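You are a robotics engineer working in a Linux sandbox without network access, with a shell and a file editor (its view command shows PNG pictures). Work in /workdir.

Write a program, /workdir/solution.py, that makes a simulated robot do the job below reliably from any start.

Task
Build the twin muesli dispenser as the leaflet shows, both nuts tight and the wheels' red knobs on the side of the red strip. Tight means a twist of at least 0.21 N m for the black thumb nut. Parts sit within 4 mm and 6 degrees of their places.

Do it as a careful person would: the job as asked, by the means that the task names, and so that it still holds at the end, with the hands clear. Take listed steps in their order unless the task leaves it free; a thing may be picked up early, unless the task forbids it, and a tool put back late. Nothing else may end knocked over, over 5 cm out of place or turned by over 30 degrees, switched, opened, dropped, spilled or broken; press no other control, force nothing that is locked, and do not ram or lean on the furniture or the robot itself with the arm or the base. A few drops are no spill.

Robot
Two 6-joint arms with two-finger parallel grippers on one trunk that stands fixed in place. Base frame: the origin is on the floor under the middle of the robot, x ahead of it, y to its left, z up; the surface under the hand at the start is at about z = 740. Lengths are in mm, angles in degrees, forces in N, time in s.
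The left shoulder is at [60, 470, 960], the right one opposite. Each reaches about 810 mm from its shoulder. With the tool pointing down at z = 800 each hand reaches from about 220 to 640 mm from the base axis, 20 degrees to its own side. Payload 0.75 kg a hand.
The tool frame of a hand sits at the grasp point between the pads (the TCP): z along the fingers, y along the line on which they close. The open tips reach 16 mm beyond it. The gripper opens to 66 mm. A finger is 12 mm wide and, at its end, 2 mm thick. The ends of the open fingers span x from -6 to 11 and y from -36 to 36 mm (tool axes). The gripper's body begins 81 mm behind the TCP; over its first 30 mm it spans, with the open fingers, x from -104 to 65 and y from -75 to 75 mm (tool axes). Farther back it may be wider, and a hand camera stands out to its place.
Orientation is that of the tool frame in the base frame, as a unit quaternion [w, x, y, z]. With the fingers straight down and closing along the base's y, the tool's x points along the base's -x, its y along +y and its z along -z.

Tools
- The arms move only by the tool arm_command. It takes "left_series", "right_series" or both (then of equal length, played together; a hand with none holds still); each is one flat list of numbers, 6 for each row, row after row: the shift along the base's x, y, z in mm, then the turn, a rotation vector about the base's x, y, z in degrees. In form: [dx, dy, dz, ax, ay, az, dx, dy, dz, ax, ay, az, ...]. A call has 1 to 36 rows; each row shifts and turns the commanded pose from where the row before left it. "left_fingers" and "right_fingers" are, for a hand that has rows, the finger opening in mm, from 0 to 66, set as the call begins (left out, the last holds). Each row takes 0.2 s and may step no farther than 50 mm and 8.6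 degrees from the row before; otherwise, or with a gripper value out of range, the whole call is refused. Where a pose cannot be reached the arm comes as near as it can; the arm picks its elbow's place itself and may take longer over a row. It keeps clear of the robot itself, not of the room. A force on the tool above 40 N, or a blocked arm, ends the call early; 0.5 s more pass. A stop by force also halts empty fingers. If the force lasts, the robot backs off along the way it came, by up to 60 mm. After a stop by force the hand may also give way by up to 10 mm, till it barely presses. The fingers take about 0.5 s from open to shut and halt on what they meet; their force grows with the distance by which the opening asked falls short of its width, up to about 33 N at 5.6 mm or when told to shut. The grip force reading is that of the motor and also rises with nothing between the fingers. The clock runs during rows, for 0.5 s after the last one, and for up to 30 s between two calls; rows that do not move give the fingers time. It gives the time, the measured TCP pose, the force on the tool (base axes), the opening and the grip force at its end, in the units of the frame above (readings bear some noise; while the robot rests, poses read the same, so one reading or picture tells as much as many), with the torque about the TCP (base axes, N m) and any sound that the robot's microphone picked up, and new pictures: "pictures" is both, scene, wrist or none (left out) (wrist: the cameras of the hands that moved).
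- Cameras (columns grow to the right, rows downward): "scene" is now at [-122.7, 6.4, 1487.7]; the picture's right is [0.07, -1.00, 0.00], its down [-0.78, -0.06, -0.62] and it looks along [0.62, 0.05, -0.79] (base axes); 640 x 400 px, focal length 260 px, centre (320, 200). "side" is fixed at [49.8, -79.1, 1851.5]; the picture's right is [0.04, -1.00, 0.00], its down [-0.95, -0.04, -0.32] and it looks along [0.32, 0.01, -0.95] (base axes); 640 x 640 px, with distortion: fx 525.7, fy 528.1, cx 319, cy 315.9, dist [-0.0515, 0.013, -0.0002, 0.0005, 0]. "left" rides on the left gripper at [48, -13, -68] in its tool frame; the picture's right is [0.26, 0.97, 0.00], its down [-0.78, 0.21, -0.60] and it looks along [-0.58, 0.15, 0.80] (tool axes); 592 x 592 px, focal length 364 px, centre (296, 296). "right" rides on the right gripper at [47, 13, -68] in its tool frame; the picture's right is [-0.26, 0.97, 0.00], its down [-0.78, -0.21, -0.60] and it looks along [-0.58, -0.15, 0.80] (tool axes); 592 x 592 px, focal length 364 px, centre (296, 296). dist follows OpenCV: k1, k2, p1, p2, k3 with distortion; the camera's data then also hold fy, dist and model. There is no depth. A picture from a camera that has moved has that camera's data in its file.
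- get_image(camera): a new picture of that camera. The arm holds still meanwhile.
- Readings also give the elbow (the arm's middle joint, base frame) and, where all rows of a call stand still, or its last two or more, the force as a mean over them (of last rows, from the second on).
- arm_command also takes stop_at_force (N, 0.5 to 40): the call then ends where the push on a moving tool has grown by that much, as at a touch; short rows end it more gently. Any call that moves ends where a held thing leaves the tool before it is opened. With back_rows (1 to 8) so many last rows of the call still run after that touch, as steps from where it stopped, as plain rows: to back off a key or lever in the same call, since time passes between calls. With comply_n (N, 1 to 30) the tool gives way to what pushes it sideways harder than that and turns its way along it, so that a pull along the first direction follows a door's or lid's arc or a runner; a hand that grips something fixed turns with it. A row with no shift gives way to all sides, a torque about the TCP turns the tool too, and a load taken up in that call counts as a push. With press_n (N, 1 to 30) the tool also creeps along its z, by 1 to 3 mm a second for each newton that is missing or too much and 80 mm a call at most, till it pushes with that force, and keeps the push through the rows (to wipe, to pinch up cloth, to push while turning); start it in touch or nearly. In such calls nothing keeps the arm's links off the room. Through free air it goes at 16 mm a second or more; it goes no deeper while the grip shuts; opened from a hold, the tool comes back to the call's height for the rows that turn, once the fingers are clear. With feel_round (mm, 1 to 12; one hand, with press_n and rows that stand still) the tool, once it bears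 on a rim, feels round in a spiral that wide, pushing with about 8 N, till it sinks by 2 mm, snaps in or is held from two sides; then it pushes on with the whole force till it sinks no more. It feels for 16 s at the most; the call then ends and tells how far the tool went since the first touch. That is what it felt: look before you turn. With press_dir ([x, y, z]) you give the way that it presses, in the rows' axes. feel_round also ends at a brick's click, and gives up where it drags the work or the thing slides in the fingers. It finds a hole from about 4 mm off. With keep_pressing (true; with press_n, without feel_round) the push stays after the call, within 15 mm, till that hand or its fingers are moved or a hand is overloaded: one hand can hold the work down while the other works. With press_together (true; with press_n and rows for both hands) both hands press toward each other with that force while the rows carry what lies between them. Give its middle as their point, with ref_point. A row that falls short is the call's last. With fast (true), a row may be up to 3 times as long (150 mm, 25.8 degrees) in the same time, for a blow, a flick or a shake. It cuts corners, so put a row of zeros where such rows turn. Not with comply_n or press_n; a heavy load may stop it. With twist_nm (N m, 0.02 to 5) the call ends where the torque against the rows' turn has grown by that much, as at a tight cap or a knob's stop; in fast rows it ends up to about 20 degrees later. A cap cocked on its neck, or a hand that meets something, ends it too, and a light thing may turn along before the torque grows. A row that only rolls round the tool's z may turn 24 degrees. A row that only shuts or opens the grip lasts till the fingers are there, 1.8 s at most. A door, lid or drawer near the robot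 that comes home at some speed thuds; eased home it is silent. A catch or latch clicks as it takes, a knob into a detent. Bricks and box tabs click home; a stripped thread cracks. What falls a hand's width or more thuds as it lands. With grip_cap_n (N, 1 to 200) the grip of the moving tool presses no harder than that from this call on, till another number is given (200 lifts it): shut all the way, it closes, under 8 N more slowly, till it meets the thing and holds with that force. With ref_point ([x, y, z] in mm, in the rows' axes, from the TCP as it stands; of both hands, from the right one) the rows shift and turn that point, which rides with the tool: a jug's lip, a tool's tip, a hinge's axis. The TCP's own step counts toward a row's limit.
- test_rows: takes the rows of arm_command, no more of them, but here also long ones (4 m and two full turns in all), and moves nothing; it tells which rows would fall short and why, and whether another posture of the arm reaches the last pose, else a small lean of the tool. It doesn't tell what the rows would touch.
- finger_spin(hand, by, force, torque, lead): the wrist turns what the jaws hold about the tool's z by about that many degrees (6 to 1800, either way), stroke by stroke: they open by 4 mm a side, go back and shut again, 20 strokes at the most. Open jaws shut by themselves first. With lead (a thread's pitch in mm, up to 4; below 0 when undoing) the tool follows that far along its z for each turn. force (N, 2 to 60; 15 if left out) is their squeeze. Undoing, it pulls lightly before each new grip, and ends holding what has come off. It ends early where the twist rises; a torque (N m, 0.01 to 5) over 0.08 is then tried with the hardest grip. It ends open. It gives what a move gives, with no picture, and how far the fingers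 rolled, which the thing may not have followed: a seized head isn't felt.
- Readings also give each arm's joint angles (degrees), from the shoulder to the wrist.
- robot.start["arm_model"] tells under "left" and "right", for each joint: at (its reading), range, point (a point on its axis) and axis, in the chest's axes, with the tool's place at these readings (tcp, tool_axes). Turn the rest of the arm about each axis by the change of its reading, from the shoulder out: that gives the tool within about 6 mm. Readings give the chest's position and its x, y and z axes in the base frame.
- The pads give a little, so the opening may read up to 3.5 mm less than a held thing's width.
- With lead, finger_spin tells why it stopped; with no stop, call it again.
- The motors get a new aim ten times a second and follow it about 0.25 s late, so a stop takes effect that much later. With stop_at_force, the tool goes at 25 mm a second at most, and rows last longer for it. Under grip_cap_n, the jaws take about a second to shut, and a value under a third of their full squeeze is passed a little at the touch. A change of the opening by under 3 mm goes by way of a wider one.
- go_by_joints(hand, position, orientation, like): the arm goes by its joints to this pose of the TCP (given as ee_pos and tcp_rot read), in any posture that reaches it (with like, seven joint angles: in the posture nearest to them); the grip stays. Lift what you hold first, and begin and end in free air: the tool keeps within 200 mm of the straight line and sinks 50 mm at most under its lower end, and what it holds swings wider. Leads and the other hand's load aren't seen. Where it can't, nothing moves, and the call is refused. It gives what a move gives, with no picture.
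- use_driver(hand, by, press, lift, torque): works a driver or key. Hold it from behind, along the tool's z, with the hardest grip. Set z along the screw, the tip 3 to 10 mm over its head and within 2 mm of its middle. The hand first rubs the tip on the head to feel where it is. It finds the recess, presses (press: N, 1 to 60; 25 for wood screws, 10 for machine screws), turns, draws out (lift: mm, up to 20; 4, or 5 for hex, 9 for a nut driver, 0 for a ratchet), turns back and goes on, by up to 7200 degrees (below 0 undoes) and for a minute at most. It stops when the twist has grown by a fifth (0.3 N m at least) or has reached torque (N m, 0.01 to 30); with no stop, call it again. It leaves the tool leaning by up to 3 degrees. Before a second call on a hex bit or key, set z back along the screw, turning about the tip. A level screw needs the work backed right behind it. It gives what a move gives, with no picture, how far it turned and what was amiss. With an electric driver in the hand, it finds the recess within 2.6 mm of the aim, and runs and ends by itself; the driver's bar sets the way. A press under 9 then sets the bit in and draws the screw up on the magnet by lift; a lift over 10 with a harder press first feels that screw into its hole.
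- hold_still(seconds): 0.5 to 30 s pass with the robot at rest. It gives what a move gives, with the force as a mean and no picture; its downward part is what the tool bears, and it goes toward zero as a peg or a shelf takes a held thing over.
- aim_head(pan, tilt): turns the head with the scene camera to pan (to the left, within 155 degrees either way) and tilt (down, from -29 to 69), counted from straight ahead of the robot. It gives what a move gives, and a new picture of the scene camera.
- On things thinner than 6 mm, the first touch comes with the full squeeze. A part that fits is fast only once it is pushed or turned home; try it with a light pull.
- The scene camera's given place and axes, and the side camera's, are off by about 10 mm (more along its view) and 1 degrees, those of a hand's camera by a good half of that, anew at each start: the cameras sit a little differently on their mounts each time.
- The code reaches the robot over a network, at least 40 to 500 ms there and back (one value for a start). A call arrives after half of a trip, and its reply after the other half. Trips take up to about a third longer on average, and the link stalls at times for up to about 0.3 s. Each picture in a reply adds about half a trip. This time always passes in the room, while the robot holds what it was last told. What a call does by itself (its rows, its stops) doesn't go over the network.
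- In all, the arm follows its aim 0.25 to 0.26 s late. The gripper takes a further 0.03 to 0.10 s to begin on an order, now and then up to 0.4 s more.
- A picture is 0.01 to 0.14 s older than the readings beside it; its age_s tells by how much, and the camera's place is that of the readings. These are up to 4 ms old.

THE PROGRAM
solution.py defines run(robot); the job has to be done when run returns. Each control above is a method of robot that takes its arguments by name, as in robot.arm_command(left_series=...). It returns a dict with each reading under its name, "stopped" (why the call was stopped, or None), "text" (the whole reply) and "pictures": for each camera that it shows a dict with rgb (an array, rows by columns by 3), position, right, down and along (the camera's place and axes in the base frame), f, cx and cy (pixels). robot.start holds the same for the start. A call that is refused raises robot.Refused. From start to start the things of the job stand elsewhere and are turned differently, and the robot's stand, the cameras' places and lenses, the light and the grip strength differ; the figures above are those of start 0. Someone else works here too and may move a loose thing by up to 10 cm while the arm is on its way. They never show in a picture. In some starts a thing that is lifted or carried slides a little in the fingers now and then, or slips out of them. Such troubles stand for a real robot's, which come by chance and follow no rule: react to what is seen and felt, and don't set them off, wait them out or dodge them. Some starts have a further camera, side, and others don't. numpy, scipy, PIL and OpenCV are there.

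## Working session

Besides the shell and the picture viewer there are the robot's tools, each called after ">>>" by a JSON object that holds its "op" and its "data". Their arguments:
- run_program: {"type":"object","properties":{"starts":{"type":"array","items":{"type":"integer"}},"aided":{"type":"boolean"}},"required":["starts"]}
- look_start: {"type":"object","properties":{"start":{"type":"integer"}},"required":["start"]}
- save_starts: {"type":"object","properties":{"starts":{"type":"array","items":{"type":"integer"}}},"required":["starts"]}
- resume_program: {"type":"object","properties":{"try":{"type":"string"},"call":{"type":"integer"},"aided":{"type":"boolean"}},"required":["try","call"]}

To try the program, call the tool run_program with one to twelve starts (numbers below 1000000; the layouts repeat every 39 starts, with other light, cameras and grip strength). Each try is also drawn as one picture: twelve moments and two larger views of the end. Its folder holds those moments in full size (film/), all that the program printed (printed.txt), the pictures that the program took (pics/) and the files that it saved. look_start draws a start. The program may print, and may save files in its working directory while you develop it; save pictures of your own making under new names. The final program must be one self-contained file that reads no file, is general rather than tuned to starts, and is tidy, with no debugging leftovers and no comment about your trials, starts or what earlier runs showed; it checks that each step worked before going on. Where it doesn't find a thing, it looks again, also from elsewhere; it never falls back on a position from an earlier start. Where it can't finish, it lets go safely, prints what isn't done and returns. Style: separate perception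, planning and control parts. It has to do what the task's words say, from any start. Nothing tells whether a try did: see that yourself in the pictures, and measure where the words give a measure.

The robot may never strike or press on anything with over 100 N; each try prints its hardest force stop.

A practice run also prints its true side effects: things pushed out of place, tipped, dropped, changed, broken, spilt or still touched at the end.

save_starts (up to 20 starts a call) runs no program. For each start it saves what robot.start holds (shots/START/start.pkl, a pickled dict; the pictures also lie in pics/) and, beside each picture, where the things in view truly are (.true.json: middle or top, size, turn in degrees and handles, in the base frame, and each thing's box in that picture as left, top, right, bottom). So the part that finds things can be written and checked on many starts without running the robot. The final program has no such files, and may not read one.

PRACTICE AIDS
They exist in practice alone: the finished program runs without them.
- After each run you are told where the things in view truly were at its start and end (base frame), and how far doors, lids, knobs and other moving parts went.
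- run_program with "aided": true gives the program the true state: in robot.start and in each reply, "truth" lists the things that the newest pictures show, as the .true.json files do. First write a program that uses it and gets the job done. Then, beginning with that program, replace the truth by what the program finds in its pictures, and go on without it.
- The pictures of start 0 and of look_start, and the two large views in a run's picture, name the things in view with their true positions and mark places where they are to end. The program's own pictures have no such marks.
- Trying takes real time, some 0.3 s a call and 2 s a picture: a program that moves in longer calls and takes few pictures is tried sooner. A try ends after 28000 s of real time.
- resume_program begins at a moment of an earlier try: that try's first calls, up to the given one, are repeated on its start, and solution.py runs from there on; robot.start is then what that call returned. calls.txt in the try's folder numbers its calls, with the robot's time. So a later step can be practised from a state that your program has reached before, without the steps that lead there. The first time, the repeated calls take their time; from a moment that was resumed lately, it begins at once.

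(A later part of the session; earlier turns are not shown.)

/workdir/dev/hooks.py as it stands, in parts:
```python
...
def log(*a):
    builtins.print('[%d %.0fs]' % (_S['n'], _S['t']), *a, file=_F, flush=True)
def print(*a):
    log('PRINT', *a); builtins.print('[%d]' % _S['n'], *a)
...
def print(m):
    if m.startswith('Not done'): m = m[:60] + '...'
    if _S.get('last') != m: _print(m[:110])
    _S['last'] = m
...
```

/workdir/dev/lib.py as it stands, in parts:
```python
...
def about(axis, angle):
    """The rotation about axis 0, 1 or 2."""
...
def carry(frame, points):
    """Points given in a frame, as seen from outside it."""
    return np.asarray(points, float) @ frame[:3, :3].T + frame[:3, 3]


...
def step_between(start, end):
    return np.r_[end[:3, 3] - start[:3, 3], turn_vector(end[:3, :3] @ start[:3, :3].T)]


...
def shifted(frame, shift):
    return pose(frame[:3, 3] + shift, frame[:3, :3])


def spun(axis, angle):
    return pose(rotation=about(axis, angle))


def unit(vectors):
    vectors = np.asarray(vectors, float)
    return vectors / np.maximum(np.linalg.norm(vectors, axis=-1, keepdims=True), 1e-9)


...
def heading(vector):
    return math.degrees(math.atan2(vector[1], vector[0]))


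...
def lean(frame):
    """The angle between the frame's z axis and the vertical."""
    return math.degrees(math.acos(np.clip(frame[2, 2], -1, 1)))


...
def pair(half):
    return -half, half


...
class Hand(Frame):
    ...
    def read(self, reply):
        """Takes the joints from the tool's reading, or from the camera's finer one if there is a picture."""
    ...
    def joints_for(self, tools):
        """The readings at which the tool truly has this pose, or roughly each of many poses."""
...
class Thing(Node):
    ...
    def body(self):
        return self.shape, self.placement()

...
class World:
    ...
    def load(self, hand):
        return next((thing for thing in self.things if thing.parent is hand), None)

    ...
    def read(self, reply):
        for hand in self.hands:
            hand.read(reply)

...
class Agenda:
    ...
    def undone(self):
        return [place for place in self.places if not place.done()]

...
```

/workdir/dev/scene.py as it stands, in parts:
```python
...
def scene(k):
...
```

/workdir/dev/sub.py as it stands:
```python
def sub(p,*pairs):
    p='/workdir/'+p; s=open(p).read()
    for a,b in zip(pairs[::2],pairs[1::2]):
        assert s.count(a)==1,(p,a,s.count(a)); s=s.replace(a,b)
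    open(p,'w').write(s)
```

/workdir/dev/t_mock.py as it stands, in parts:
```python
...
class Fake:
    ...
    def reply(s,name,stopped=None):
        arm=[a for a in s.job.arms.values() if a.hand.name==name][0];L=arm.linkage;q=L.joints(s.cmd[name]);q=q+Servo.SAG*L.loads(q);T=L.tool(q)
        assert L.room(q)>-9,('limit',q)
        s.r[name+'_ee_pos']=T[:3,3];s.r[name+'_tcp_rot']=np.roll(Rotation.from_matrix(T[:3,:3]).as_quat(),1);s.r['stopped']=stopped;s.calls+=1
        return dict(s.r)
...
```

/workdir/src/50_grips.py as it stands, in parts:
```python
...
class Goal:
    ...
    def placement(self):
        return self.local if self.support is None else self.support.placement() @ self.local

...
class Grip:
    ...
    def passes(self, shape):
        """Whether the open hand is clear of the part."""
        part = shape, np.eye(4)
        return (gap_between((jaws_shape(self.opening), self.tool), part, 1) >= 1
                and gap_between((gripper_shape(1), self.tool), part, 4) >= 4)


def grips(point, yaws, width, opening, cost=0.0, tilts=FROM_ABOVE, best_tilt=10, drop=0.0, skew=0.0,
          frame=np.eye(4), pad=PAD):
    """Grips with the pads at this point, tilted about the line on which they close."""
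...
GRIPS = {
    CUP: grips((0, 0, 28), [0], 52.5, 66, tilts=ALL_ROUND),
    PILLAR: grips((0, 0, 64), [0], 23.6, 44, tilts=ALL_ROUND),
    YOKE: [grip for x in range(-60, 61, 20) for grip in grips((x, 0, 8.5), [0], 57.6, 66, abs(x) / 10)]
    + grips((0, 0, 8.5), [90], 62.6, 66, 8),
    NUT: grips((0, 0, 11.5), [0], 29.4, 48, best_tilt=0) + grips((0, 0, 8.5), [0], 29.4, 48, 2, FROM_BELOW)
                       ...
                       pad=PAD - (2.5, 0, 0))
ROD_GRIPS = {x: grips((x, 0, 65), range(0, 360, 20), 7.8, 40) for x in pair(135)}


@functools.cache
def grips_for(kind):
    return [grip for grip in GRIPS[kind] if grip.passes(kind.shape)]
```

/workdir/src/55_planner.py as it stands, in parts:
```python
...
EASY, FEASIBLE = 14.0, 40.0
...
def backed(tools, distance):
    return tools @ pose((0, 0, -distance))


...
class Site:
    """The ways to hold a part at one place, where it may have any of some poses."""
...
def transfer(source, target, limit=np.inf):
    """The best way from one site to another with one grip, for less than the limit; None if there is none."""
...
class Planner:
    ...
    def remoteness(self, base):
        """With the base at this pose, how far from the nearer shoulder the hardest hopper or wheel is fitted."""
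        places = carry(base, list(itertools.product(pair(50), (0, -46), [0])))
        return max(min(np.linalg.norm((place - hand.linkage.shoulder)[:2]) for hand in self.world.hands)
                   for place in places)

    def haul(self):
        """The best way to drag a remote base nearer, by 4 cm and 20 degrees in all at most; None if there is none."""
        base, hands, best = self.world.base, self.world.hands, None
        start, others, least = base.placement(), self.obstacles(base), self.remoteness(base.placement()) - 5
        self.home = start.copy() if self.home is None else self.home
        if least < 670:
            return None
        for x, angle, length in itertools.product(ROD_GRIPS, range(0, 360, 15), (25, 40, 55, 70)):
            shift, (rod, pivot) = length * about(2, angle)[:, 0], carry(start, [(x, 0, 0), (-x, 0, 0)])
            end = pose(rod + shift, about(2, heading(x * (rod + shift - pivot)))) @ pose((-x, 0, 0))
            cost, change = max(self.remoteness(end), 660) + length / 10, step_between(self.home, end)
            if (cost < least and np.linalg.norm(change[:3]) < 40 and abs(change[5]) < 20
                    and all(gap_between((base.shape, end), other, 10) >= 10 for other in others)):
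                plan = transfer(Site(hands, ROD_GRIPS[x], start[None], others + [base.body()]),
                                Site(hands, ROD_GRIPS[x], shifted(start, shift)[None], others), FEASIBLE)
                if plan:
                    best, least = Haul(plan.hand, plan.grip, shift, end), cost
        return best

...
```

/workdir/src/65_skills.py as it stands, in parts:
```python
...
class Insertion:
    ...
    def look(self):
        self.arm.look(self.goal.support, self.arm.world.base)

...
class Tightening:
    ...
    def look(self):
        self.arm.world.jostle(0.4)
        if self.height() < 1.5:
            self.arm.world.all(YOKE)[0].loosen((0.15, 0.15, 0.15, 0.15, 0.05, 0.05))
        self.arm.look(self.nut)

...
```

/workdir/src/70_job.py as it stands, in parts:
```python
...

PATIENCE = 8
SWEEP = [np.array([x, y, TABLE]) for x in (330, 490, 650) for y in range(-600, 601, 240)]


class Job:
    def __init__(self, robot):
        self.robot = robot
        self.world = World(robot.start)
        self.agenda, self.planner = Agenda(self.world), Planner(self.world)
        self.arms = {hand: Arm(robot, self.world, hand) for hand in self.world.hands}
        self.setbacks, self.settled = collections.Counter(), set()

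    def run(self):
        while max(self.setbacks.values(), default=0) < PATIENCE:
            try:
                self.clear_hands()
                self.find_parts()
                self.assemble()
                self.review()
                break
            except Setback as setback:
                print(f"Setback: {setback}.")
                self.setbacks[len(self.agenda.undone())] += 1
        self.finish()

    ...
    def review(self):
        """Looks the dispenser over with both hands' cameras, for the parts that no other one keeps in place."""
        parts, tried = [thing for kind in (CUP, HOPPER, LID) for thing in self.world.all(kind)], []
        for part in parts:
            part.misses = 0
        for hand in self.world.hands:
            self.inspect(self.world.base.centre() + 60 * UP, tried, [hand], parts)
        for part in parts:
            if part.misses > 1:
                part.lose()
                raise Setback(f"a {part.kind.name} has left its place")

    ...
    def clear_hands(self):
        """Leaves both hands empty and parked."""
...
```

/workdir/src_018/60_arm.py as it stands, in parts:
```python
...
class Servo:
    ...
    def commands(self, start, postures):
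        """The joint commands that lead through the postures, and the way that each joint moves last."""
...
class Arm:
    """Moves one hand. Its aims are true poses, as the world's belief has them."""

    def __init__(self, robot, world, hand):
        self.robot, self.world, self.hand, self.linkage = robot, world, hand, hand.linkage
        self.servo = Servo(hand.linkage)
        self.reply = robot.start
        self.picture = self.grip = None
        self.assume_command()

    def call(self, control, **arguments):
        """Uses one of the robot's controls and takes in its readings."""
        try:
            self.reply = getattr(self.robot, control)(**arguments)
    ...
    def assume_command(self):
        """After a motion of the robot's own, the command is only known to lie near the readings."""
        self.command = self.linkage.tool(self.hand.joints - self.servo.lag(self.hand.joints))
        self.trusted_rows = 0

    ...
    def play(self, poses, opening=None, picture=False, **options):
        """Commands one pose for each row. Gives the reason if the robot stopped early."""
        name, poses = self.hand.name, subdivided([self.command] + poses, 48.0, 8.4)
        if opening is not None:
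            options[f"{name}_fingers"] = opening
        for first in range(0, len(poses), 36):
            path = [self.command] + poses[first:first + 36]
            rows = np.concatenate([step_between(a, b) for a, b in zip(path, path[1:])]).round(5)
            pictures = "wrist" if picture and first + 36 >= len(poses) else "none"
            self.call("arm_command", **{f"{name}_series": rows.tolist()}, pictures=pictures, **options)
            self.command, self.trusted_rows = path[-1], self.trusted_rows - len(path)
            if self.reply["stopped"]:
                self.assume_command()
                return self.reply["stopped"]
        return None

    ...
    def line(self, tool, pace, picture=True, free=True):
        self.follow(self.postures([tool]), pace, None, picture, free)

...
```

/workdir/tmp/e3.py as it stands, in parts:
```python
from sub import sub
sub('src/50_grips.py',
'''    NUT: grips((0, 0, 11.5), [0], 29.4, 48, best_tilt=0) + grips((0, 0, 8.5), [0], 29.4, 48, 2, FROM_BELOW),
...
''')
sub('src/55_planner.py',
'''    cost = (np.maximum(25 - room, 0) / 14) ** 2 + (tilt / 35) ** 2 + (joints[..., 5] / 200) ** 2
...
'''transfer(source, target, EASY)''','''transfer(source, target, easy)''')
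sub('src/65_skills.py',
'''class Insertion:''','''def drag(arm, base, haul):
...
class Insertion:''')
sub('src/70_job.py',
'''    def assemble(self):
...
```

```bash
cd /workdir/runs; show(){ awk -v a=$2 -v b=$3 '{n=substr($1,2)+0; if(n>=a&&n<=b)print}' 020_start$1/log.txt | cut -c1-215; echo; }; echo 50; show 50 90 104; echo 103; show 103 58 76; show 103 103 114; show 103 396 406
```

```text
50
[90 381s]  look r bas 0.77/773/1 yok 0.86/287/1 hop 0.86/245/2 cup 0.81/179/0 lid 0.87/115/0 cup 0.72/76/0 pil 0.86/82/0 nut 0.81/21/0  togo[  83.6   -4.9 -162.7    0.2    0.   -21.6] F[-1. -1. -2.] op 65.9  0.8s
[90 381s] PREPARE ('yoke', array([322.7,  38.4, 745. ]), array([325., 100., 740.])) 5s
[92 396s]  look l yok 0.84/249/12 cha 0.85/201/1 whe 0.84/176/0 pil 0.98/46/0 bas 0.82/42/0 nut 0.87/60/0  togo[ 169.8 -122.4   -6.9   -5.2  -10.5  125. ] F[ 2. -2. -2.] op 66.3  0.8s
[92 396s] PICK yoke left [323.4  38.3 745. ] lean 0 tilt 0 drop 0.0 q [-59.6  41.   73.8   1.6  62.9  24.7]
[93 400s]  look l yok 0.93/248/4 whe 0.81/181/0 cha 0.78/91/0 nut 0.87/61/0 pil 0.98/16/0 bas 0.86/16/0  togo[ -5.    3.6 -34.1   0.3   0.4   0.2] F[-0.  1. -1.] op 66.3  0.5s
[94 403s]  look l yok 0.94/241/4 whe 0.75/125/1 cha 0.68/54/0  togo[-5.9  4.3 -6.2  0.7  0.5 -0.2] F[ 0. -1.  0.] op 66.3  0.6s
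[95 405s]  look l yok 0.95/243/2 whe 0.76/124/0 cha 0.64/54/1  togo[-5.6  3.8 -6.3  0.6  0.4 -0.4] F[-1.  1.  2.] op 66.2  0.4s
[96 407s]  look l yok 0.95/242/1 whe 0.76/125/0 cha 0.76/56/0  togo[-5.6  3.9 -6.1  0.9  0.5  0.2] F[ 2. -1.  5.] op 66.3  0.3s
[97 410s] PRINT Setback: the left hand did not close on its part.
[97 410s] STATE clear_hands
[101 424s]  look l bas 0.83/761/1 yok 0.87/249/10 hop 0.98/290/4 cup 0.83/138/18 lid 0.72/117/1 cup 0.77/100/1 pil 0.85/73/4 nut 0.90/45/0  togo[-117.4  -90.9 -232.8    0.4    0.7  -26.7] F[ 4. -5.  2.] op 65.7  0.9
[103 433s]  look r bas 0.77/769/2 WIDE(0.83) yok 0.85/285/0 hop 0.84/246/1 cup 0.81/178/1 lid 0.88/120/0 cup 0.71/74/0 pil 0.86/81/0 nut 0.83/22/0  togo[ -93.1  125.9 -220.6    3.    13.1 -146.3] F[-2. -1. -1.] op 6
[103 433s] HAUL [526.3  41.9] 78.3 remote 676 None [([529.0, 40.0, 801.0], 78.0)]
[103 433s] PREPARE ('yoke', array([322. ,  38.4, 745. ]), array([325., 100., 740.])) 3s

103
[58 266s]  look l bas 0.85/95/0 cup 0.81/152/2 pil 0.92/111/1 hop 1.03/95/0 nut 0.89/76/0 pil 0.98/19/0  F[ 1. -1. -1.] op 44.2  0.9s
[58 266s] PLACED pillar  [ 0.4  0.4  0.  -0.  -0.5 -0.1]
[58 266s] STATE install the pillar at +135 mm along the base
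[59 271s]  look l cha 0.86/257/1 pil 0.95/122/1  F[ 8. -4.  0.] op 44.2  0.6s
[59 271s] PICK pillar left [618.1  64.5 780. ] lean 0 tilt 35 drop 0.0 q [-33.   46.   62.7 -12.3  36.    7.3]
[60 274s]  look l cha 0.83/146/1 pil 0.93/123/0  togo[ 12.6 -10.  -23.1   0.2  -0.2  -0.2] F[ 1. -1. -1.] op 44.2  0.5s
[61 277s]  look l pil 0.90/122/2 cha 0.81/70/1  togo[-2.2  0.2 -0.8  0.   0.3 -0.1] F[ 8. -6.  0.] op 44.2  0.5s
[62 279s]  look l pil 0.89/122/3 cha 0.82/70/1  togo[ 1.2 -1.6  1.9 -0.4 -0.4 -0.1] F[-5.  3. -2.] op 44.2  0.3s
[63 281s]  look l pil 0.90/123/0 cha 0.80/76/0  togo[-0.6  1.3 -2.3  0.2  0.2  0.2] F[-4.  2. -1.] op 44.2  0.3s
[65 285s]  look l cha 0.82/202/1  inhand[ 3.2 -0.   1.2 -0.   0.5 -0.3] F[-1.  1. -2.] op 21.0  1.2s
[65 285s] PRINT Setback: the pillar is not seen in the hand.
[65 285s] STATE clear_hands
[66 294s]  look l hop 0.86/237/8 lid 0.83/98/1  off[-1.6 -0.5 18.5  0.1  0.1 -0.2] inhand[ 3.1  0.   1.3  0.   0.4 -0.3] F[-2.  0. -1.] op 21.0  1.5s
[67 298s]  look l hop 0.87/240/3 lid 0.81/115/2  off[ 5.2  0.2 16.2  0.4 -1.1 -0.8] inhand[ 3.1  0.   1.3  0.   0.4 -0.3] F[-5.  2.  7.] op 21.0  1.4s
[68 302s]  look l WIDE(0.24) *pil 0.91/96/22 hop 0.89/238/2 lid 0.81/113/0  off[ 3.5 -0.7  0.1 -0.2  1.  -0.6] inhand[11.2  0.6 12.5 -1.8  1.3  1.1] F[-6.  2. 16.] op 21.4  1.2s
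[68 302s]   PRESS pillar to -1.5  -> h 0.1 
[70 308s]  look l hop 0.85/225/1 lid 0.79/149/0 WIDE(0.28) cha 0.71/48/1  togo[  5.6  29.1 -58.5  -1.4   0.4 -80. ] F[ 6. -2. -1.] op 44.6  1.2s
[71 312s]  look l hop 0.86/190/1 lid 0.70/166/0 whe 0.82/94/1 pil 0.83/88/8 cha 0.77/66/1  togo[   7.5   59.3 -155.4   23.4  -29.6  -76.6] F[ 3. -2.  1.] op 66.2  0.9s
[71 312s] PLACED pillar table [  3.1   3.  -10.3  -1.4   0.3   0.2]
[71 312s] PRINT Setback: the pillar does not sit right.
[71 312s] STATE clear_hands
[73 322s]  look l bas 0.82/593/1 yok 0.87/319/1 cha 0.83/193/0 cup 0.86/162/1 hop 0.99/162/2 cup 0.83/143/1 nut 0.92/60/0 nut 0.93/35/0  F[-2.  1. -1.] op 66.2  1.3s
[75 332s]  look r bas 0.73/629/1 yok 0.82/256/1 cha 0.90/279/1 hop 1.00/241/1 cup 0.85/159/1 cup 0.80/131/1 lid 0.74/101/0 nut 0.90/41/0  F[-2. -3. -3.] op 65.9  1.4s
[75 332s] PREPARE ('lid', array([ 354.2, -353.5,  755.9]), array([ 350., -200.,  740.])) 6s
[76 344s]  look r lid 0.88/162/3 hop 0.90/118/0  F[-1.  0.  1.] op 41.7  0.4s
[76 344s] PICK lid right [ 354.2 -353.5  755.9] lean 0 tilt 0 drop 0.0 q [ 20.9   9.9 126.6  -0.6  45.4  -1.5]

[103 428s]  look l cha 0.79/237/0 bas 0.84/63/1 pil 0.91/114/3 cup 0.80/75/0 whe 0.78/54/0 nut 0.84/19/0  F[ 3. -2. -0.] op 43.7  0.9s
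[103 428s] PLACED pillar  [ 0.6 -0.8  0.5 -0.3 -0.6  0.1]
[103 428s] STATE install the yoke at +0 mm along the base
[104 432s]  look l yok 0.80/263/4 lid 0.91/155/0 whe 0.84/110/1 bas 0.89/69/1  F[ 2. -2. -2.] op 65.8  0.7s
[104 432s] PICK yoke left [313.3 147.3 745. ] lean 0 tilt 0 drop 0.0 q [-50.6  25.  104.7  -7.   50.   42.4]
[105 436s]  look l yok 0.93/258/1 lid 0.92/119/0 whe 0.82/100/0 bas 0.91/33/1  togo[ -0.6   0.4 -27.8  -0.   -0.    0.2] F[ 2. -2. -1.] op 65.8  0.4s
[106 439s]  look l yok 0.92/256/1 whe 0.89/32/0 bas 0.85/19/1  togo[ 0.5 -0.8 -0.4 -0.  -0.1  0.2] F[ 1. -0. -0.] op 65.8  0.6s
[108 444s] TEXT arm_command stopped in row 8 (left hand): the held thing left the tool; the commanded pose is now the measured one | stopped: stopped in row 8 (left hand): the held thing left the tool; the commanded
[108 444s] PRINT Setback: the left arm was stopped (stopped in row 8 (left hand): the held thing left the tool; the commanded p
[108 444s] STATE clear_hands
[112 452s] GLIMPSE ['yoke [314. 148. 745.] 0']
[112 452s]   TRUE [('wooden yoke', [310.0, 142.0, 745.0], -97.0, 0)]
[113 457s]  look l bas 0.82/440/0 cha 0.86/210/1 cup 0.85/159/1 cup 0.85/148/0 yok 0.87/274/0  togo[ -60.8  -47.6 -227.5    0.    -0.1  123.8] F[ 0. -1. -0.] op 65.5  2.9s

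[396 1427s]  look l hop 0.89/351/2 whe 0.77/135/2 bas 0.86/66/1 pil 0.66/12/2  togo[-0.5  0.8 -1.   0.1  0.2  0.1] F[ 5. -9. -1.] op 46.5  0.4s
[397 1429s]  look l hop 0.92/351/3 whe 0.77/133/4 bas 0.88/41/0 pil 0.72/12/2  togo[ 1.9 -2.8  3.8 -0.6 -0.2  0.2] F[-2.  4. -2.] op 46.5  0.4s
[399 1433s]  look l *whe 0.80/88/14 bas 0.90/75/2 hop 1.06/116/0 pil 0.85/35/3  inhand[-4.1  0.4 -1.8  1.3 -0.7 -1.8] F[-1.  2. -1.] op 28.2  0.7s
[400 1438s] TEXT arm_command stopped in row 9 (left hand): the held thing left the tool; the commanded pose is now the measured one | stopped: stopped in row 9 (left hand): the held thing left the tool; the commande
[400 1438s] PRINT Setback: the left arm was stopped (stopped in row 9 (left hand): the held thing left the tool; the commanded p
[400 1438s] STATE clear_hands
[404 1446s] GLIMPSE ['wheel [357.  30. 759.] 0']
[404 1446s]   TRUE [('paddle wheel', [470.0, 164.0, 872.0], -94.0, 27), ('paddle wheel', [354.0, 24.0, 758.0], -166.0, 60)]
[405 1451s]  look l bas 0.82/349/2 yok 0.83/139/1 cha 0.87/284/1 whe 0.86/136/0  togo[ -24.7 -130.6 -217.8   -9.   -23.5  -37.6] F[-0.  0. -0.] op 65.8  1.4s
```

```bash
cd /workdir/runs; show(){ awk -v a=$2 -v b=$3 '{n=substr($1,2)+0; if(n>=a&&n<=b)print}' 020_start$1/log.txt | cut -c1-215; echo; }; echo 62; show 62 312 326; echo 95; show 95 88 103
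```

```text
62
[314 1181s]  look l hop 0.81/319/3 cha 0.87/298/2 whe 0.64/60/0  F[ 2. -2. -1.] op 65.8  0.7s
[314 1181s] PICK chamber left [505.2 238.8 777.1] lean 0 tilt 10 drop 0.0 q [-34.8  33.2  79.8  12.2  61.8 -81.8]
[315 1184s]  look l hop 0.81/301/3 cha 0.89/275/2 whe 0.57/40/0  togo[  4.6   2.6 -27.3   0.1   0.1  -0.2] F[ 1. -2. -2.] op 65.8  0.3s
[316 1188s]  look l hop 0.84/225/1 cha 0.88/240/2  togo[ 1.3 -0.2  0.1 -0.2 -0.1  0. ] F[-3.  2. -2.] op 65.8  0.3s
[318 1193s]  look l hop 0.87/149/1 whe 0.58/33/1  inhand[-0.4 -0.   0.2  0.1  0.  -0.1] F[ 4. -3.  1.] op 54.8  1.2s
[318 1193s] PRINT Setback: the chamber is not seen in the hand.
[318 1193s] STATE clear_hands
[319 1197s] TEXT arm_command stopped in row 6 (left hand): the held thing left the tool; the commanded pose is now the measured one | stopped: stopped in row 6 (left hand): the held thing left the tool; the commande
[319 1197s] PRINT Setback: the left arm was stopped (stopped in row 6 (left hand): the held thing left the tool; the commanded p
[319 1197s] STATE clear_hands
[323 1206s] GLIMPSE ['chamber [488. 242. 777.] 180']
[323 1206s]   TRUE [('wheel chamber', [489.0, 232.0, 777.0], -150.0, 0), ('wheel chamber', [454.0, -538.0, 777.0], 125.0, 0)]
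[324 1213s]  look l bas 0.76/413/1 yok 0.84/403/3 hop 0.89/258/2 cup 0.62/61/0 cha 0.60/154/0 whe 0.84/78/0  togo[ 122.7  198.8 -219.9  158.   -67.    -7.9] F[ 6. -7.  2.] op 66.1 unsure ['chamber'] 52.4s
[326 1252s]  look r bas 0.72/458/1 yok 0.91/386/1 hop 0.95/207/0 lid 0.78/121/2 cup 0.73/105/1 whe 0.66/43/0 cha 0.82/170/9  togo[ 138.2  396.5 -185.5    7.2   -7.2  -29.2] F[ 0. -0. -2.] op 65.6  6.7s
[326 1252s] PREPARE None 3s
[326 1252s] STATE install the chamber at -50 mm along the base

95
[89 444s]  look r *pil 0.92/88/0  inhand[ 0.6 -0.   0.8 -0.2 -0.1 -0.4] F[-2. -0. -2.] op 22.5  0.5s
[90 450s]  look r *pil 0.89/89/0 bas 0.78/351/1 cup 0.82/173/3 cup 0.81/124/2  off[ -0.1   1.4 125.4  -0.    0.2   0. ] inhand[ 0.5 -0.1  0.8 -0.2 -0.  -0.4] F[6. 6. 1.] op 22.5  0.8s
[91 453s]  look r *pil 0.90/89/0 bas 0.78/335/1 cup 0.81/174/2 cup 0.79/98/2  off[  0.1  -0.5 114.9  -0.2   0.   -0. ] inhand[ 0.5 -0.1  0.8 -0.2 -0.  -0.4] F[-2. -2. -2.] op 22.5  0.5s
[92 456s]  look r *pil 0.89/89/0 bas 0.76/317/1 cup 0.81/177/1 cup 0.87/66/1  off[ 0.9  0.3 99.9 -0.  -0.1  0. ] inhand[ 0.5 -0.1  0.9 -0.2 -0.  -0.4] F[6. 6. 0.] op 22.5  0.5s
[92 456s]   PRESS pillar to 101.2  -> h 99.9 [99.9 99.9]
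[93 462s]  look r *pil 0.74/78/7 bas 0.73/167/2  off[ 0.4  0.1  0.1 -0.1  0.1  0.3] inhand[ 0.7 -0.1  0.8 -0.2  0.3 -0.4] F[0. 0. 2.] op 22.5  1.2s
[93 462s]   PRESS pillar to -2.5  -> h 0.1 [0.1 0.1]
[95 468s]  look r bas 0.79/287/1 pil 0.86/102/0 cup 0.70/90/0  F[-3. -2. -2.] op 44.8  0.9s
[95 468s] PLACED pillar  [-0.  -0.4 -0.1 -0.3 -0.1  0.4]
[95 468s] STATE install the yoke at +0 mm along the base
[97 480s]  look l bas 0.87/291/1 yok 0.94/252/1 hop 0.99/179/0 cup 0.85/91/2 pil 0.89/89/0 lid 0.88/92/0 nut 0.90/49/0  F[ 0. -0. -0.] op 65.8  1.2s
[97 480s] PICK yoke left [360.9 115.3 744.9] lean 0 tilt 20 drop 0.0 q [-41.4  25.5 107.7 -26.4  36.7  69. ]
[98 484s]  look l bas 0.91/220/1 MISS:yok1 hop 1.04/168/1 pil 0.96/94/0 cup 0.82/79/2 lid 0.94/94/0 nut 0.81/50/0 yok 0.87/202/3  togo[  22.6   52.6  -26.7    0.2    0.2 -179.5] F[-2.  2. -0.] op 65.8  3.9s
[98 484s] PRINT Setback: the left arm cannot reach its aim.
[98 484s] STATE clear_hands
[100 498s]  look l bas 0.83/569/0 yok 0.85/243/1 hop 1.00/266/0 cup 0.88/162/1 cup 0.86/144/2 cha 0.83/109/1 nut 0.83/79/1 nut 0.89/53/0 whe 0.66/30/0  togo[  -1.4   51.5 -228.8    6.6  -25.8  147.5] F[ 4. -5.  2.] 
[102 509s]  look r bas 0.73/579/3 hop 0.96/261/0 yok 0.91/194/0 cup 0.81/163/1 cup 0.78/141/0 whe 0.68/115/0 nut 0.82/63/1 nut 0.90/50/0  togo[  -2.6  242.  -236.8   19.3   -5.6   29.2] F[5. 6. 3.] op 65.9  1.1s
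[102 509s] PREPARE None 2s
[102 509s] STATE install the yoke at +0 mm along the base
```

```bash
cd /workdir/runs/020_start50; python - <<'E'
import pickle,numpy as np
np.set_printoptions(precision=2,suppress=True,linewidth=200)
for n,s,e,w,l in pickle.load(open('servo.pkl','rb')):
    if 91<=n<=112: print(n,s,e,w,l[:,0])
for L in pickle.load(open('looks.pkl','rb')):
    if 91<=L[0]<=112: print(L[0],L[1],L[4])
E
sed -n '91,99p' calls.txt | cut -c1-250; awk '{n=substr($1,2)+0; if(n>=103&&n<=112)print}' log.txt | cut -c1-200; cat /workdir/src/35_linkage.py
```

```text
91 1 [-0.16  0.1   0.2  -0.01 -0.18 -0.27] [-1. -1.  1. -1.  1.  1.] [-0.02  0.05 -0.04 -0.09 -0.01 -0.04]
92 -1 [ 0.2   0.28 -2.12  0.24  1.32  0.18] [-1.  1. -1.  1. -1.  1.] [-0.59  1.07 -0.74  0.01  0.6  -0.9 ]
93 -1 [ 0.22  0.04 -1.49  0.21  0.98  0.3 ] [ 0.  1.  1. -1. -1. -1.] [-0.51  1.17 -0.92  0.08  0.82 -0.85]
94 -1 [ 0.32 -0.08 -1.21  0.06  0.39  0.09] [-1.  1.  1. -1. -1. -1.] [-0.51  1.18 -1.06  0.13  0.98 -0.79]
95 -1 [ 0.3  -0.16 -1.13  0.05  0.51 -0.17] [-1.  1.  1. -1. -1. -1.] [-0.42  1.16 -1.18  0.15  1.05 -0.77]
96 -1 [ 0.3  -0.25 -0.89 -0.01  0.14  0.55] [-1.  1.  1.  0. -1.  1.] [-0.35  1.13 -1.29  0.16  1.13 -0.8 ]
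99 -1 [ 0.05  0.61 -0.56  0.05  0.1   0.08] [ 0. -1. -1.  0.  1.  0.] [-0.3   1.09 -1.4   0.16  1.15 -0.72]
100 -1 [-0.34 -0.21  1.43 -0.24 -1.31 -0.46] [ 1. -1.  1. -1.  1. -1.] [-0.3   1.2  -1.47  0.16  1.17 -0.72]
101 -1 [ 0.08  1.17 -3.03 -0.04  1.49  0.25] [-1.  1. -1.  1. -1.  1.] [-0.42  1.14 -1.32  0.08  0.98 -0.83]
102 -1 [-0.29 -0.68  1.22 -0.14 -0.76 -0.52] [ 1. -1.  1. -1.  1. -1.] [-0.39  1.37 -1.48  0.07  1.17 -0.77]
103 1 [ 0.16 -0.17  0.16 -0.16  0.02  0.27] [ 1.  1. -1.  1. -1. -1.] [-0.08  0.08 -0.   -0.1  -0.06 -0.11]
104 1 [ 0.23  0.34 -0.43 -0.01  0.2   0.34] [-1. -1.  1. -1.  1.  1.] [-0.02  0.03  0.03 -0.14 -0.05 -0.05]
105 -1 [ 0.49  0.5  -1.65  0.02  0.8   0.62] [-1.  1. -1.  1. -1.  1.] [-0.49  1.17 -1.32  0.03  0.98 -0.9 ]
106 -1 [ 0.13 -0.09 -0.93  0.17  0.29  0.34] [-1.  1.  1.  1. -1. -1.] [-0.31  1.32 -1.49  0.04  1.19 -0.73]
107 -1 [-0.   -0.29 -0.39  0.03  0.    0.07] [-1.  1.  1. -1. -1. -1.] [-0.28  1.31 -1.62  0.08  1.24 -0.67]
108 -1 [-0.05 -0.   -0.47  0.07  0.64 -0.2 ] [ 0.  1.  1. -1.  0. -1.] [-0.28  1.25 -1.68  0.08  1.24 -0.66]
109 -1 [ 0.3  -0.05 -0.42  0.09  0.26  0.09] [ 1.  0.  1. -1. -1.  1.] [-0.28  1.25 -1.74  0.09  1.24 -0.69]
111 -1 [ 0.1   0.54 -0.38 -0.13  0.45  0.46] [ 0. -1. -1.  0.  1.  0.] [-0.21  1.25 -1.79  0.11  1.29 -0.67]
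112 -1 [ 0.11 -0.15  0.51  0.55 -0.92 -0.31] [ 1. -1.  1.  1. -1.  1.] [-0.21  1.44 -1.88  0.11  1.42 -0.67]
92 left [-59.58  41.02  73.8    1.56  62.94  24.7 ]
93 left [-59.39  43.5   75.32   1.45  59.18  24.86]
94 left [-59.26  46.36  75.89   1.3   55.31  24.7 ]
95 left [-59.24  46.3   75.97   1.24  55.41  24.47]
96 left [-59.24  46.17  76.27   1.2   54.99  25.18]
101 left [-42.88  32.7   55.     1.37  89.98  14.66]
103 right [ 45.32  26.86  67.31   4.48  76.27 -12.69]
105 left [-59.23  41.02  74.57   0.97  62.51  25.3 ]
106 left [-59.51  43.3   76.02   1.24  58.45  24.93]
107 left [-59.68  46.04  76.92   1.12  54.84  24.64]
108 left [-59.69  46.33  76.88   1.14  55.45  24.38]
109 left [-59.35  46.27  76.95   1.17  55.05  24.66]
111 left [-59.27  43.58  76.24   1.01  59.34  25.11]
112 left [-55.8   35.68  94.02   2.51  48.17  60.66]
91 390.9 s arm_command
92 396.1 s arm_command
93 399.6 s arm_command
94 402.7 s arm_command
95 405.1 s arm_command
96 407.4 s arm_command
97 409.8 s arm_command
98 411.7 s arm_command
99 413.7 s arm_command
[103 433s]  look r bas 0.77/769/2 WIDE(0.83) yok 0.85/285/0 hop 0.84/246/1 cup 0.81/178/1 lid 0.88/120/0 cup 0.71/74/0 pil 0.86/81/0 nut 0.83/22/0  togo[ -93.1  125.9 -220.6    3.    13.1 -146.3] F[-2
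[103 433s] HAUL [526.3  41.9] 78.3 remote 676 None [([529.0, 40.0, 801.0], 78.0)]
[103 433s] PREPARE ('yoke', array([322. ,  38.4, 745. ]), array([325., 100., 740.])) 3s
[105 448s]  look l yok 0.90/254/7 whe 0.85/177/1 cha 0.83/145/0 pil 0.98/41/0 bas 0.83/31/0 nut 0.90/59/1  togo[ -5.8   3.  -59.5   0.4   0.1   0.3] F[-1.  2.  0.] op 65.7  1.0s
[105 448s] PICK yoke left [322.3  38.3 745. ] lean 0 tilt 0 drop 0.0 q [-59.2  41.   74.6   1.   62.5  25.3]
[106 451s]  look l yok 0.92/248/2 whe 0.82/181/0 cha 0.82/92/0 nut 0.86/61/0 pil 0.98/16/0  togo[ -4.5   3.5 -32.6   0.5   0.5   0.3] F[-2.  2.  0.] op 65.7  0.4s
[107 454s]  look l yok 0.93/249/2 whe 0.74/116/1 cha 0.71/52/0  togo[-1.8  3.2 -4.4  0.6  0.4  0.1] F[-0. -0. -2.] op 65.7  0.6s
[108 456s]  look l yok 0.93/254/1 whe 0.76/97/0  togo[-0.2  0.8 -2.1 -0.2 -0.1 -0.1] F[-2.  4.  0.] op 65.7  0.3s
[109 458s]  look l yok 0.95/249/1 whe 0.75/103/0 cha 0.73/43/0  togo[-3.6  0.1 -2.2  0.1  0.2 -0.2] F[ 0. -1. -1.] op 65.7  0.4s
[111 463s]  look l *yok 0.92/245/2 whe 0.79/160/0 cha 0.82/72/0 nut 0.85/23/0  inhand[ 0.2 -0.1  2.1  0.1 -0.5  0. ] F[ 3. -5. -3.] op 57.0  1.4s
[112 468s]  look l *yok 0.93/244/1 whe 0.76/38/2  off[ 2.2  1.4 17.4 -0.2 -0.7  0. ] inhand[ 0.2 -0.1  2.   0.2 -0.5  0. ] F[ 3. -4. -3.] op 57.0  0.7s
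# ---------------------------------------------------------------------------
# Kinematics
# ---------------------------------------------------------------------------

class Linkage:
    """An arm's six joints: waist, shoulder, elbow, forearm roll, wrist pitch and wrist roll."""

    UPPER_ARM, FOREARM, TOOL = np.array([59.55, 0.0, 300.0]), 300.0, 199.75
    STRAIGHT_ELBOW = heading((UPPER_ARM[2], UPPER_ARM[0]))
    LOWEST = np.array([-100.0, -90.0, STRAIGHT_ELBOW + 12, -120.0, 10.0, -171.0])
    HIGHEST = np.array([100.0, 69.0, 165.0, 120.0, 122.0, 171.0])

    def __init__(self, side):
        """The side is 1 for the right arm and -1 for the left."""
        self.shoulder = np.array([60.0, -470.0 * side, 960.0])
        self.senses = np.array([side, 1, 1, side, 1, side])

    def links(self, joints):
        """The tool's pose, and a point and the direction of each joint's axis."""
        point, rotation, points, axes = self.shoulder, np.eye(3), [], []
        offsets = {2: self.UPPER_ARM, 3: self.FOREARM * UP}
        for k, (axis, angle) in enumerate(zip((2, 1, 1, 2, 1, 2), joints)):
            if k in offsets:
                point = point + rotation @ offsets[k]
            rotation = rotation @ about(axis, angle)
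            points.append(point)
            axes.append(rotation[:, axis])
        return pose(point + self.TOOL * rotation[:, 2], rotation), np.array(points), np.array(axes)

    def tool(self, joints):
        return self.links(joints)[0]

    def jacobian(self, joints):
        tool, points, axes = self.links(joints)
        return np.c_[np.radians(np.cross(axes, tool[:3, 3] - points)), axes].T

    def loads(self, joints):
        """Roughly, the torque of the links' weight about each joint, in N m."""
        tool, points, axes = self.links(joints)
        centres = np.array([points[1] + points[2], points[2] + points[3], 1.2 * points[3] + 0.8 * tool[:3, 3]]) / 2
        weights = np.array([7.8, 6.9, 7.8]) * (np.arange(6)[:, None] <= np.array([1, 2, 5]))
        moments = (weights[..., None] * (centres - points[:, None])).sum(1)
        return (np.cross(moments, -UP) * axes).sum(1) / 1000

    def joints(self, tools):
        """The joint angles for one tool pose or many; out of reach, the elbow comes out straight."""
        wrist = tools[..., :3, 3] - self.TOOL * tools[..., :3, 2] - self.shoulder
        waist = np.arctan2(wrist[..., 1], wrist[..., 0])
        out, upper = np.hypot(wrist[..., 0], wrist[..., 1]), np.linalg.norm(self.UPPER_ARM)
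        cosine = (out ** 2 + wrist[..., 2] ** 2 - upper ** 2 - self.FOREARM ** 2) / (2 * upper * self.FOREARM)
        bend = np.arccos(np.clip(cosine, -1, 1))
        rise = np.arctan2(out, wrist[..., 2])
        rise = rise - np.arctan2(self.FOREARM * np.sin(bend), upper + self.FOREARM * np.cos(bend))
        forearm = Rotation.from_euler("ZY", np.stack([waist, rise + bend], -1).reshape(-1, 2)).as_matrix()
        hand = np.swapaxes(forearm.reshape(tools[..., :3, :3].shape), -1, -2) @ tools[..., :3, :3]
        angles = np.stack([waist, rise, bend, np.arctan2(hand[..., 1, 2], hand[..., 0, 2]),
                           np.arccos(np.clip(hand[..., 2, 2], -1, 1)),
                           np.arctan2(hand[..., 2, 1], -hand[..., 2, 0])], -1)
        return np.degrees(angles) + self.STRAIGHT_ELBOW * np.array([0, -1, 1, 0, 0, 0])

    def room(self, joints):
        """How many degrees the joints are from the nearest of their limits."""
        return np.minimum(joints - self.LOWEST, self.HIGHEST - joints).min(-1)
```

View /workdir/runs/020_start50/o096.jpg

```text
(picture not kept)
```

```bash
cd /workdir/runs; python - <<'E'
import pickle,numpy as np,glob,re
np.set_printoptions(precision=2,suppress=True,linewidth=200)
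for n,s,e,w,l in pickle.load(open('020_start50/servo.pkl','rb')):
    if s==-1 and n<=92: print(n,s,e,l[:,0])
# other arm's first errors after a stop, over runs
print()
for d in sorted(glob.glob('0[12][089]_start*')):
    try: S=pickle.load(open(d+'/servo.pkl','rb'))
    except: continue
    for m in re.finditer(r'\[(\d+) \d+s\] TEXT arm_command stopped in row \d+ \((\w+) hand\): (\w+ \w+)',open(d+'/log.txt').read()):
        n=int(m[1]);other=-1 if m[2]=='right' else 1
        nx=[x for x in S if x[0]>n and x[1]==other][:2]
        if nx and abs(nx[0][4]).max()>0: print(d,n,m[3],*['%d %s'%(x[0],x[2]) for x in nx])
E
```

```text
2 -1 [-0.37  0.25  0.14 -0.1  -0.26 -0.49] [0. 0. 0. 0. 0. 0.]
6 -1 [ 0.2  -0.09 -0.48  0.13  0.45 -0.02] [-0.19  0.11  0.03 -0.04 -0.09 -0.16]
7 -1 [ 0.43 -0.24  0.3  -0.03 -0.28  0.55] [-0.11  0.08 -0.07  0.    0.04 -0.17]
11 -1 [ 0.32 -0.28  0.34 -0.07  0.06  0.4 ] [ 0.05 -0.   -0.01 -0.01 -0.03 -0.01]
12 -1 [ 0.02 -0.3   0.16  0.2  -0.04  0.11] [ 0.16 -0.08  0.06 -0.02 -0.02  0.08]
13 -1 [-0.38  0.34 -0.63  0.11  0.28 -0.25] [ 0.17 -0.16  0.09  0.03 -0.03  0.1 ]
25 -1 [ 0.09  0.6  -1.39  0.13  0.66  0.22] [ 0.06 -0.08 -0.03  0.05  0.03  0.05]
26 -1 [-0.85 -0.18  0.37 -0.01 -0.31 -0.85] [ 0.09  0.1  -0.19  0.09  0.19  0.1 ]
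39 -1 [-0.23  1.18 -2.09  0.16  0.87 -0.32] [-0.19  0.05 -0.11  0.09  0.11 -0.1 ]
40 -1 [-0.51  0.37 -0.01 -0.14 -0.58 -0.74] [-0.27  0.29 -0.28  0.14  0.31 -0.18]
52 -1 [ 0.38  1.83 -3.66 -0.    1.9   0.4 ] [-0.46  0.41 -0.28  0.09  0.15 -0.38]
53 -1 [-0.44  0.1   0.12 -0.11 -0.21 -0.9 ] [-0.32  0.66 -0.45  0.09  0.36 -0.27]
64 -1 [ 0.44  1.51 -3.12  0.03  1.51  0.13] [-0.48  0.69 -0.43  0.06  0.31 -0.49]
65 -1 [-0.75  0.25 -0.49 -0.13  0.03 -0.98] [-0.32  0.94 -0.6   0.07  0.51 -0.45]
76 -1 [ 0.34  1.16 -2.9   0.04  1.4   0.13] [-0.59  1.02 -0.71  0.02  0.52 -0.67]
77 -1 [-0.26 -0.5   0.65 -0.04 -0.6  -0.72] [-0.47  1.28 -0.88  0.04  0.73 -0.63]
88 -1 [ 0.1   0.36 -1.89 -0.02  0.83  0.34] [-0.56  1.12 -0.74  0.02  0.57 -0.82]
89 -1 [-0.16 -0.49  0.94 -0.02 -0.68 -0.62] [-0.53  1.23 -0.92  0.01  0.78 -0.73]
92 -1 [ 0.2   0.28 -2.12  0.24  1.32  0.18] [-0.59  1.07 -0.74  0.01  0.6  -0.9 ]

018_start49 356 the held 363 [-0.17  0.32 -0.71  0.    0.5  -0.24] 364 [ 0.03  0.62 -0.7   0.29  0.57 -0.18]
018_start86 51 the held 58 [ 0.06  0.05  0.05  0.   -0.02 -0.02] 59 [ 0.11  0.06  0.04 -0.13  0.    0.45]
018_start86 78 the held 83 [ 0.07  0.33 -0.57 -0.05  0.36 -0.03] 84 [-0.06 -0.18  0.3  -0.01 -0.23 -0.18]
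019_start50 245 the torque 253 [-0.09  0.91 -1.79 -0.06  0.65  0.11] 254 [-0.31 -0.48  0.85 -0.11 -0.36 -0.31]
019_start63 296 the held 301 [ 0.06 -0.18  0.18  0.18 -0.06  0.03] 302 [-0.2   0.41 -0.38  0.03  0.3  -0.08]
020_start103 108 the held 115 [ 0.04  0.3  -0.74  0.04  0.78 -0.19] 116 [ 0.18  0.08  0.21 -0.01 -0.18  0.29]
020_start103 400 the held 407 [-0.24 -0.04 -0.32  0.07  0.39 -0.14] 408 [-0.05  0.25  0.17  0.   -0.42 -0.05]
020_start128 24 the held 29 [-0.07  0.09 -0.3   0.01  0.03 -0.12] 30 [ 0.27 -0.14  0.37 -0.09  0.    0.38]
020_start167 200 the torque 209 [-0.01 -0.47  0.39 -0.32  0.19  0.33] 210 [ 0.19  0.03 -0.28  0.09  0.22  0.18]
020_start206 185 the torque 195 [-0.03 -0.21  0.1  -0.32  0.17  0.48] 196 [-0.16  0.26 -0.54  0.29  0.2  -0.55]
020_start50 20 the held 25 [ 0.09  0.6  -1.39  0.13  0.66  0.22] 26 [-0.85 -0.18  0.37 -0.01 -0.31 -0.85]
020_start50 34 the held 39 [-0.23  1.18 -2.09  0.16  0.87 -0.32] 40 [-0.51  0.37 -0.01 -0.14 -0.58 -0.74]
020_start50 47 the held 52 [ 0.38  1.83 -3.66 -0.    1.9   0.4 ] 53 [-0.44  0.1   0.12 -0.11 -0.21 -0.9 ]
020_start50 59 the held 64 [ 0.44  1.51 -3.12  0.03  1.51  0.13] 65 [-0.75  0.25 -0.49 -0.13  0.03 -0.98]
020_start62 319 the held 326 [-0.01  0.34 -0.57  0.05  0.26  0.04] 327 [-0.2  -0.25  0.66  0.06  0.05 -0.31]
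020_start89 21 the held 26 [ 0.09  0.12 -0.27  0.16  0.07  0.22] 27 [-0.12  0.13  0.07 -0.2   0.05 -0.02]
020_start89 35 the held 40 [ 0.11  0.23 -0.58  0.14  0.12 -0.02] 41 [ 0.1   0.02  0.19 -0.19  0.15  0.21]
020_start89 47 the held 52 [-0.08  0.09 -0.25  0.04  0.19 -0.09] 53 [-0.05  0.43 -0.09 -0.18  0.13 -0.06]
020_start89 59 the held 64 [ 0.17  0.54 -1.1   0.13  0.96  0.17] 65 [-0.2   0.02  0.28 -0.09 -0.07 -0.2 ]
```

```bash
cd /workdir/dev; python - <<'E'
from sub import sub
sub('src/60_arm.py',
'''    """Moves one hand. Its aims are true poses, as the world's belief has them."""

    def __init__(self, robot, world, hand):
        self.robot, self.world, self.hand, self.linkage = robot, world, hand, hand.linkage
''','''    """Moves one hand. Its aims are true poses, as the world's belief has them. The crew holds all the arms."""

    def __init__(self, robot, world, hand, crew):
        self.robot, self.world, self.hand, self.crew, self.linkage = robot, world, hand, crew, hand.linkage
''',
'''        """Commands one pose for each row. Gives the reason if the robot stopped early."""''',
'''        """Commands one pose for each row. Gives the reason if the robot stopped early, which resets all commands."""''',
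'''            if self.reply["stopped"]:
                self.assume_command()
''','''            if self.reply["stopped"]:
                for arm in self.crew.values():
                    arm.assume_command()
''')
sub('src/70_job.py',
'''        self.arms = {hand: Arm(robot, self.world, hand) for hand in self.world.hands}
''','''        self.arms = {}
        for hand in self.world.hands:
            self.arms[hand] = Arm(robot, self.world, hand, self.arms)
''')
sub('src/65_skills.py',
'''    misses = 0
    for distance in distances:
        arm.line(backed(thing.placement() @ grip.tool, distance), 8)
        misses = 0 if thing in arm.look(thing) else misses + 1
        if not thing.sure or misses > 1:
''','''    misses, first = 0, thing.placement() @ grip.tool
    for distance in distances:
        arm.line(backed(thing.placement() @ grip.tool, distance), 8)
        misses = 0 if thing in arm.look(thing) else misses + 1
        if not thing.sure or misses > 1 or np.abs(step_between(first, thing.placement() @ grip.tool)).max() > 18:
''')
sub('src/50_grips.py',
'''ROD_GRIPS = {x: grips((x, 0, 65), range(0, 360, 20), 7.8, 40) for x in pair(135)}

''','''
''',
'''    return [grip for grip in GRIPS[kind] if grip.passes(kind.shape)]
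''','''    return [grip for grip in GRIPS[kind] if grip.passes(kind.shape)]


def rod_grips(x, angle):
    """Grips on the base's rod at x in which a finger bears a pull at this angle to the base's length."""
    return [grip for slant in (0, 15, -15, 30, -30)
            for grip in grips((x, 0, 55), np.add(pair(90), angle + slant), 7.8, 40, (slant / 15) ** 2)]
''')
sub('src/55_planner.py',
'''        for x, angle, length in itertools.product(ROD_GRIPS, range(0, 360, 15), (25, 40, 55, 70)):
            shift, (rod, pivot) = length * about(2, angle)[:, 0], carry(start, [(x, 0, 0), (-x, 0, 0)])
''','''        for x, angle, length in itertools.product(pair(135), range(0, 360, 15), (25, 40, 55, 70)):
            shift, (rod, pivot) = length * (start @ spun(2, angle))[:3, 0], carry(start, [(x, 0, 0), (-x, 0, 0)])
''',
'''                plan = transfer(Site(hands, ROD_GRIPS[x], start[None], others + [base.body()]),
                                Site(hands, ROD_GRIPS[x], shifted(start, shift)[None], others), FEASIBLE)
''','''                holds = rod_grips(x, angle)
                plan = transfer(Site(hands, holds, start[None], others + [base.body()]),
                                Site(hands, holds, shifted(start, shift)[None], others), FEASIBLE)
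''')
E
cd /workdir; python dev/build.py; cd dev; cat > /tmp/hl2.py <<'E'
from scene import *
for k in [11,14]:
    W,P,A=scene(k); out=[]
    for _ in range(3):
        t0=time.time(); r=P.haul(); out.append('%.0f'%P.remoteness(W.base.placement()))
        if not r: break
        T=W.base.placement()@r.grip.tool
        out.append(str((r.hand.name,r.shift.round(),r.end[:2,3].round(),round(heading(r.end[:,0])),round(P.remoteness(r.end)),'tilt',round(180-lean(r.grip.tool)),'closing.pull %.2f'%(T[:3,1]@unit(r.shift)),r.hand.joints_for(T).round(),round(time.time()-t0,1)))); W.base.local=r.end
    print(k,*out,sep='\n  ')
E
OMP_NUM_THREADS=1 PYTHONPATH=.:$PYTHONPATH python /tmp/hl2.py; grep -n "relabel" ../src/*.py
```

```text
11
  722
  ('right', array([-70.,  -2.,   0.]), array([526.,  44.]), 77, 677, 'tilt', 30, 'closing.pull 0.97', array([ 31.,  55.,  55.,  28.,  52., -60.]), 0.4)
  677
14
  671
../src/40_belief.py:83:    def relabel(self, twin):
../src/65_skills.py:136:            thing.relabel(inverse(self.turn))
../src/70_job.py:232:            thing.relabel(thing.kind.twins[plan.twin])
```

```bash
cd /workdir/dev; python - <<'E'
from sub import sub
sub('src/70_job.py',
'''PATIENCE = 8
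''','''PATIENCE = 8
TROUBLES = Setback, ArithmeticError, LookupError, ValueError
''',
'''            except Setback as setback:
                print(f"Setback: {setback}.")
                self.setbacks[len(self.agenda.undone())] += 1
''','''            except TROUBLES as trouble:
                print(f"Setback: {trouble}.")
                self.setbacks[len(self.agenda.undone())] += 1
''',
'''        try:
            self.clear_hands()
        except Setback as setback:
            print(f"Setback: {setback}.")
        undone''','''        for _ in range(3):
            try:
                self.clear_hands()
                break
            except TROUBLES as trouble:
                print(f"Setback: {trouble}.")
        undone''')
E
cd /workdir; cat >> dev/hooks.py <<'E'
_print2 = print
def print(m):
    import sys
    e = sys.exc_info()[1]
    if e is not None and not isinstance(e, Setback): log('EXC', traceback.format_exc()); builtins.print('EXC', repr(e))
    _print2(m)
E
dev/mk.sh; cd dev; export OMP_NUM_THREADS=1; (timeout 400 python t_mock.py 11 drop=cup:1 7 > /tmp/m1.txt 2>&1 &) ; timeout 400 python t_mock.py 9 drop=wheel:0 16 > /tmp/m2.txt 2>&1; sleep 20; cat /tmp/m1.txt /tmp/m2.txt
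```

```text
11 calls 509 sim 1063 cpu 34 s0/288 s0/288 
     The dispenser is built.
 7 calls 548 sim 1153 cpu 50 
     Setback: the left arm was stopped (the held thing left the tool). Rcup s0/288 s0/288 
     The dispenser is built.
 9 calls 514 sim 1076 cpu 38 Rnut s0/288 s0/288 
     The dispenser is built.
16 calls 519 sim 1095 cpu 38 s0/288 s0/288 
     Setback: the left arm was stopped (the held thing left the tool). 
     The dispenser is built.
```

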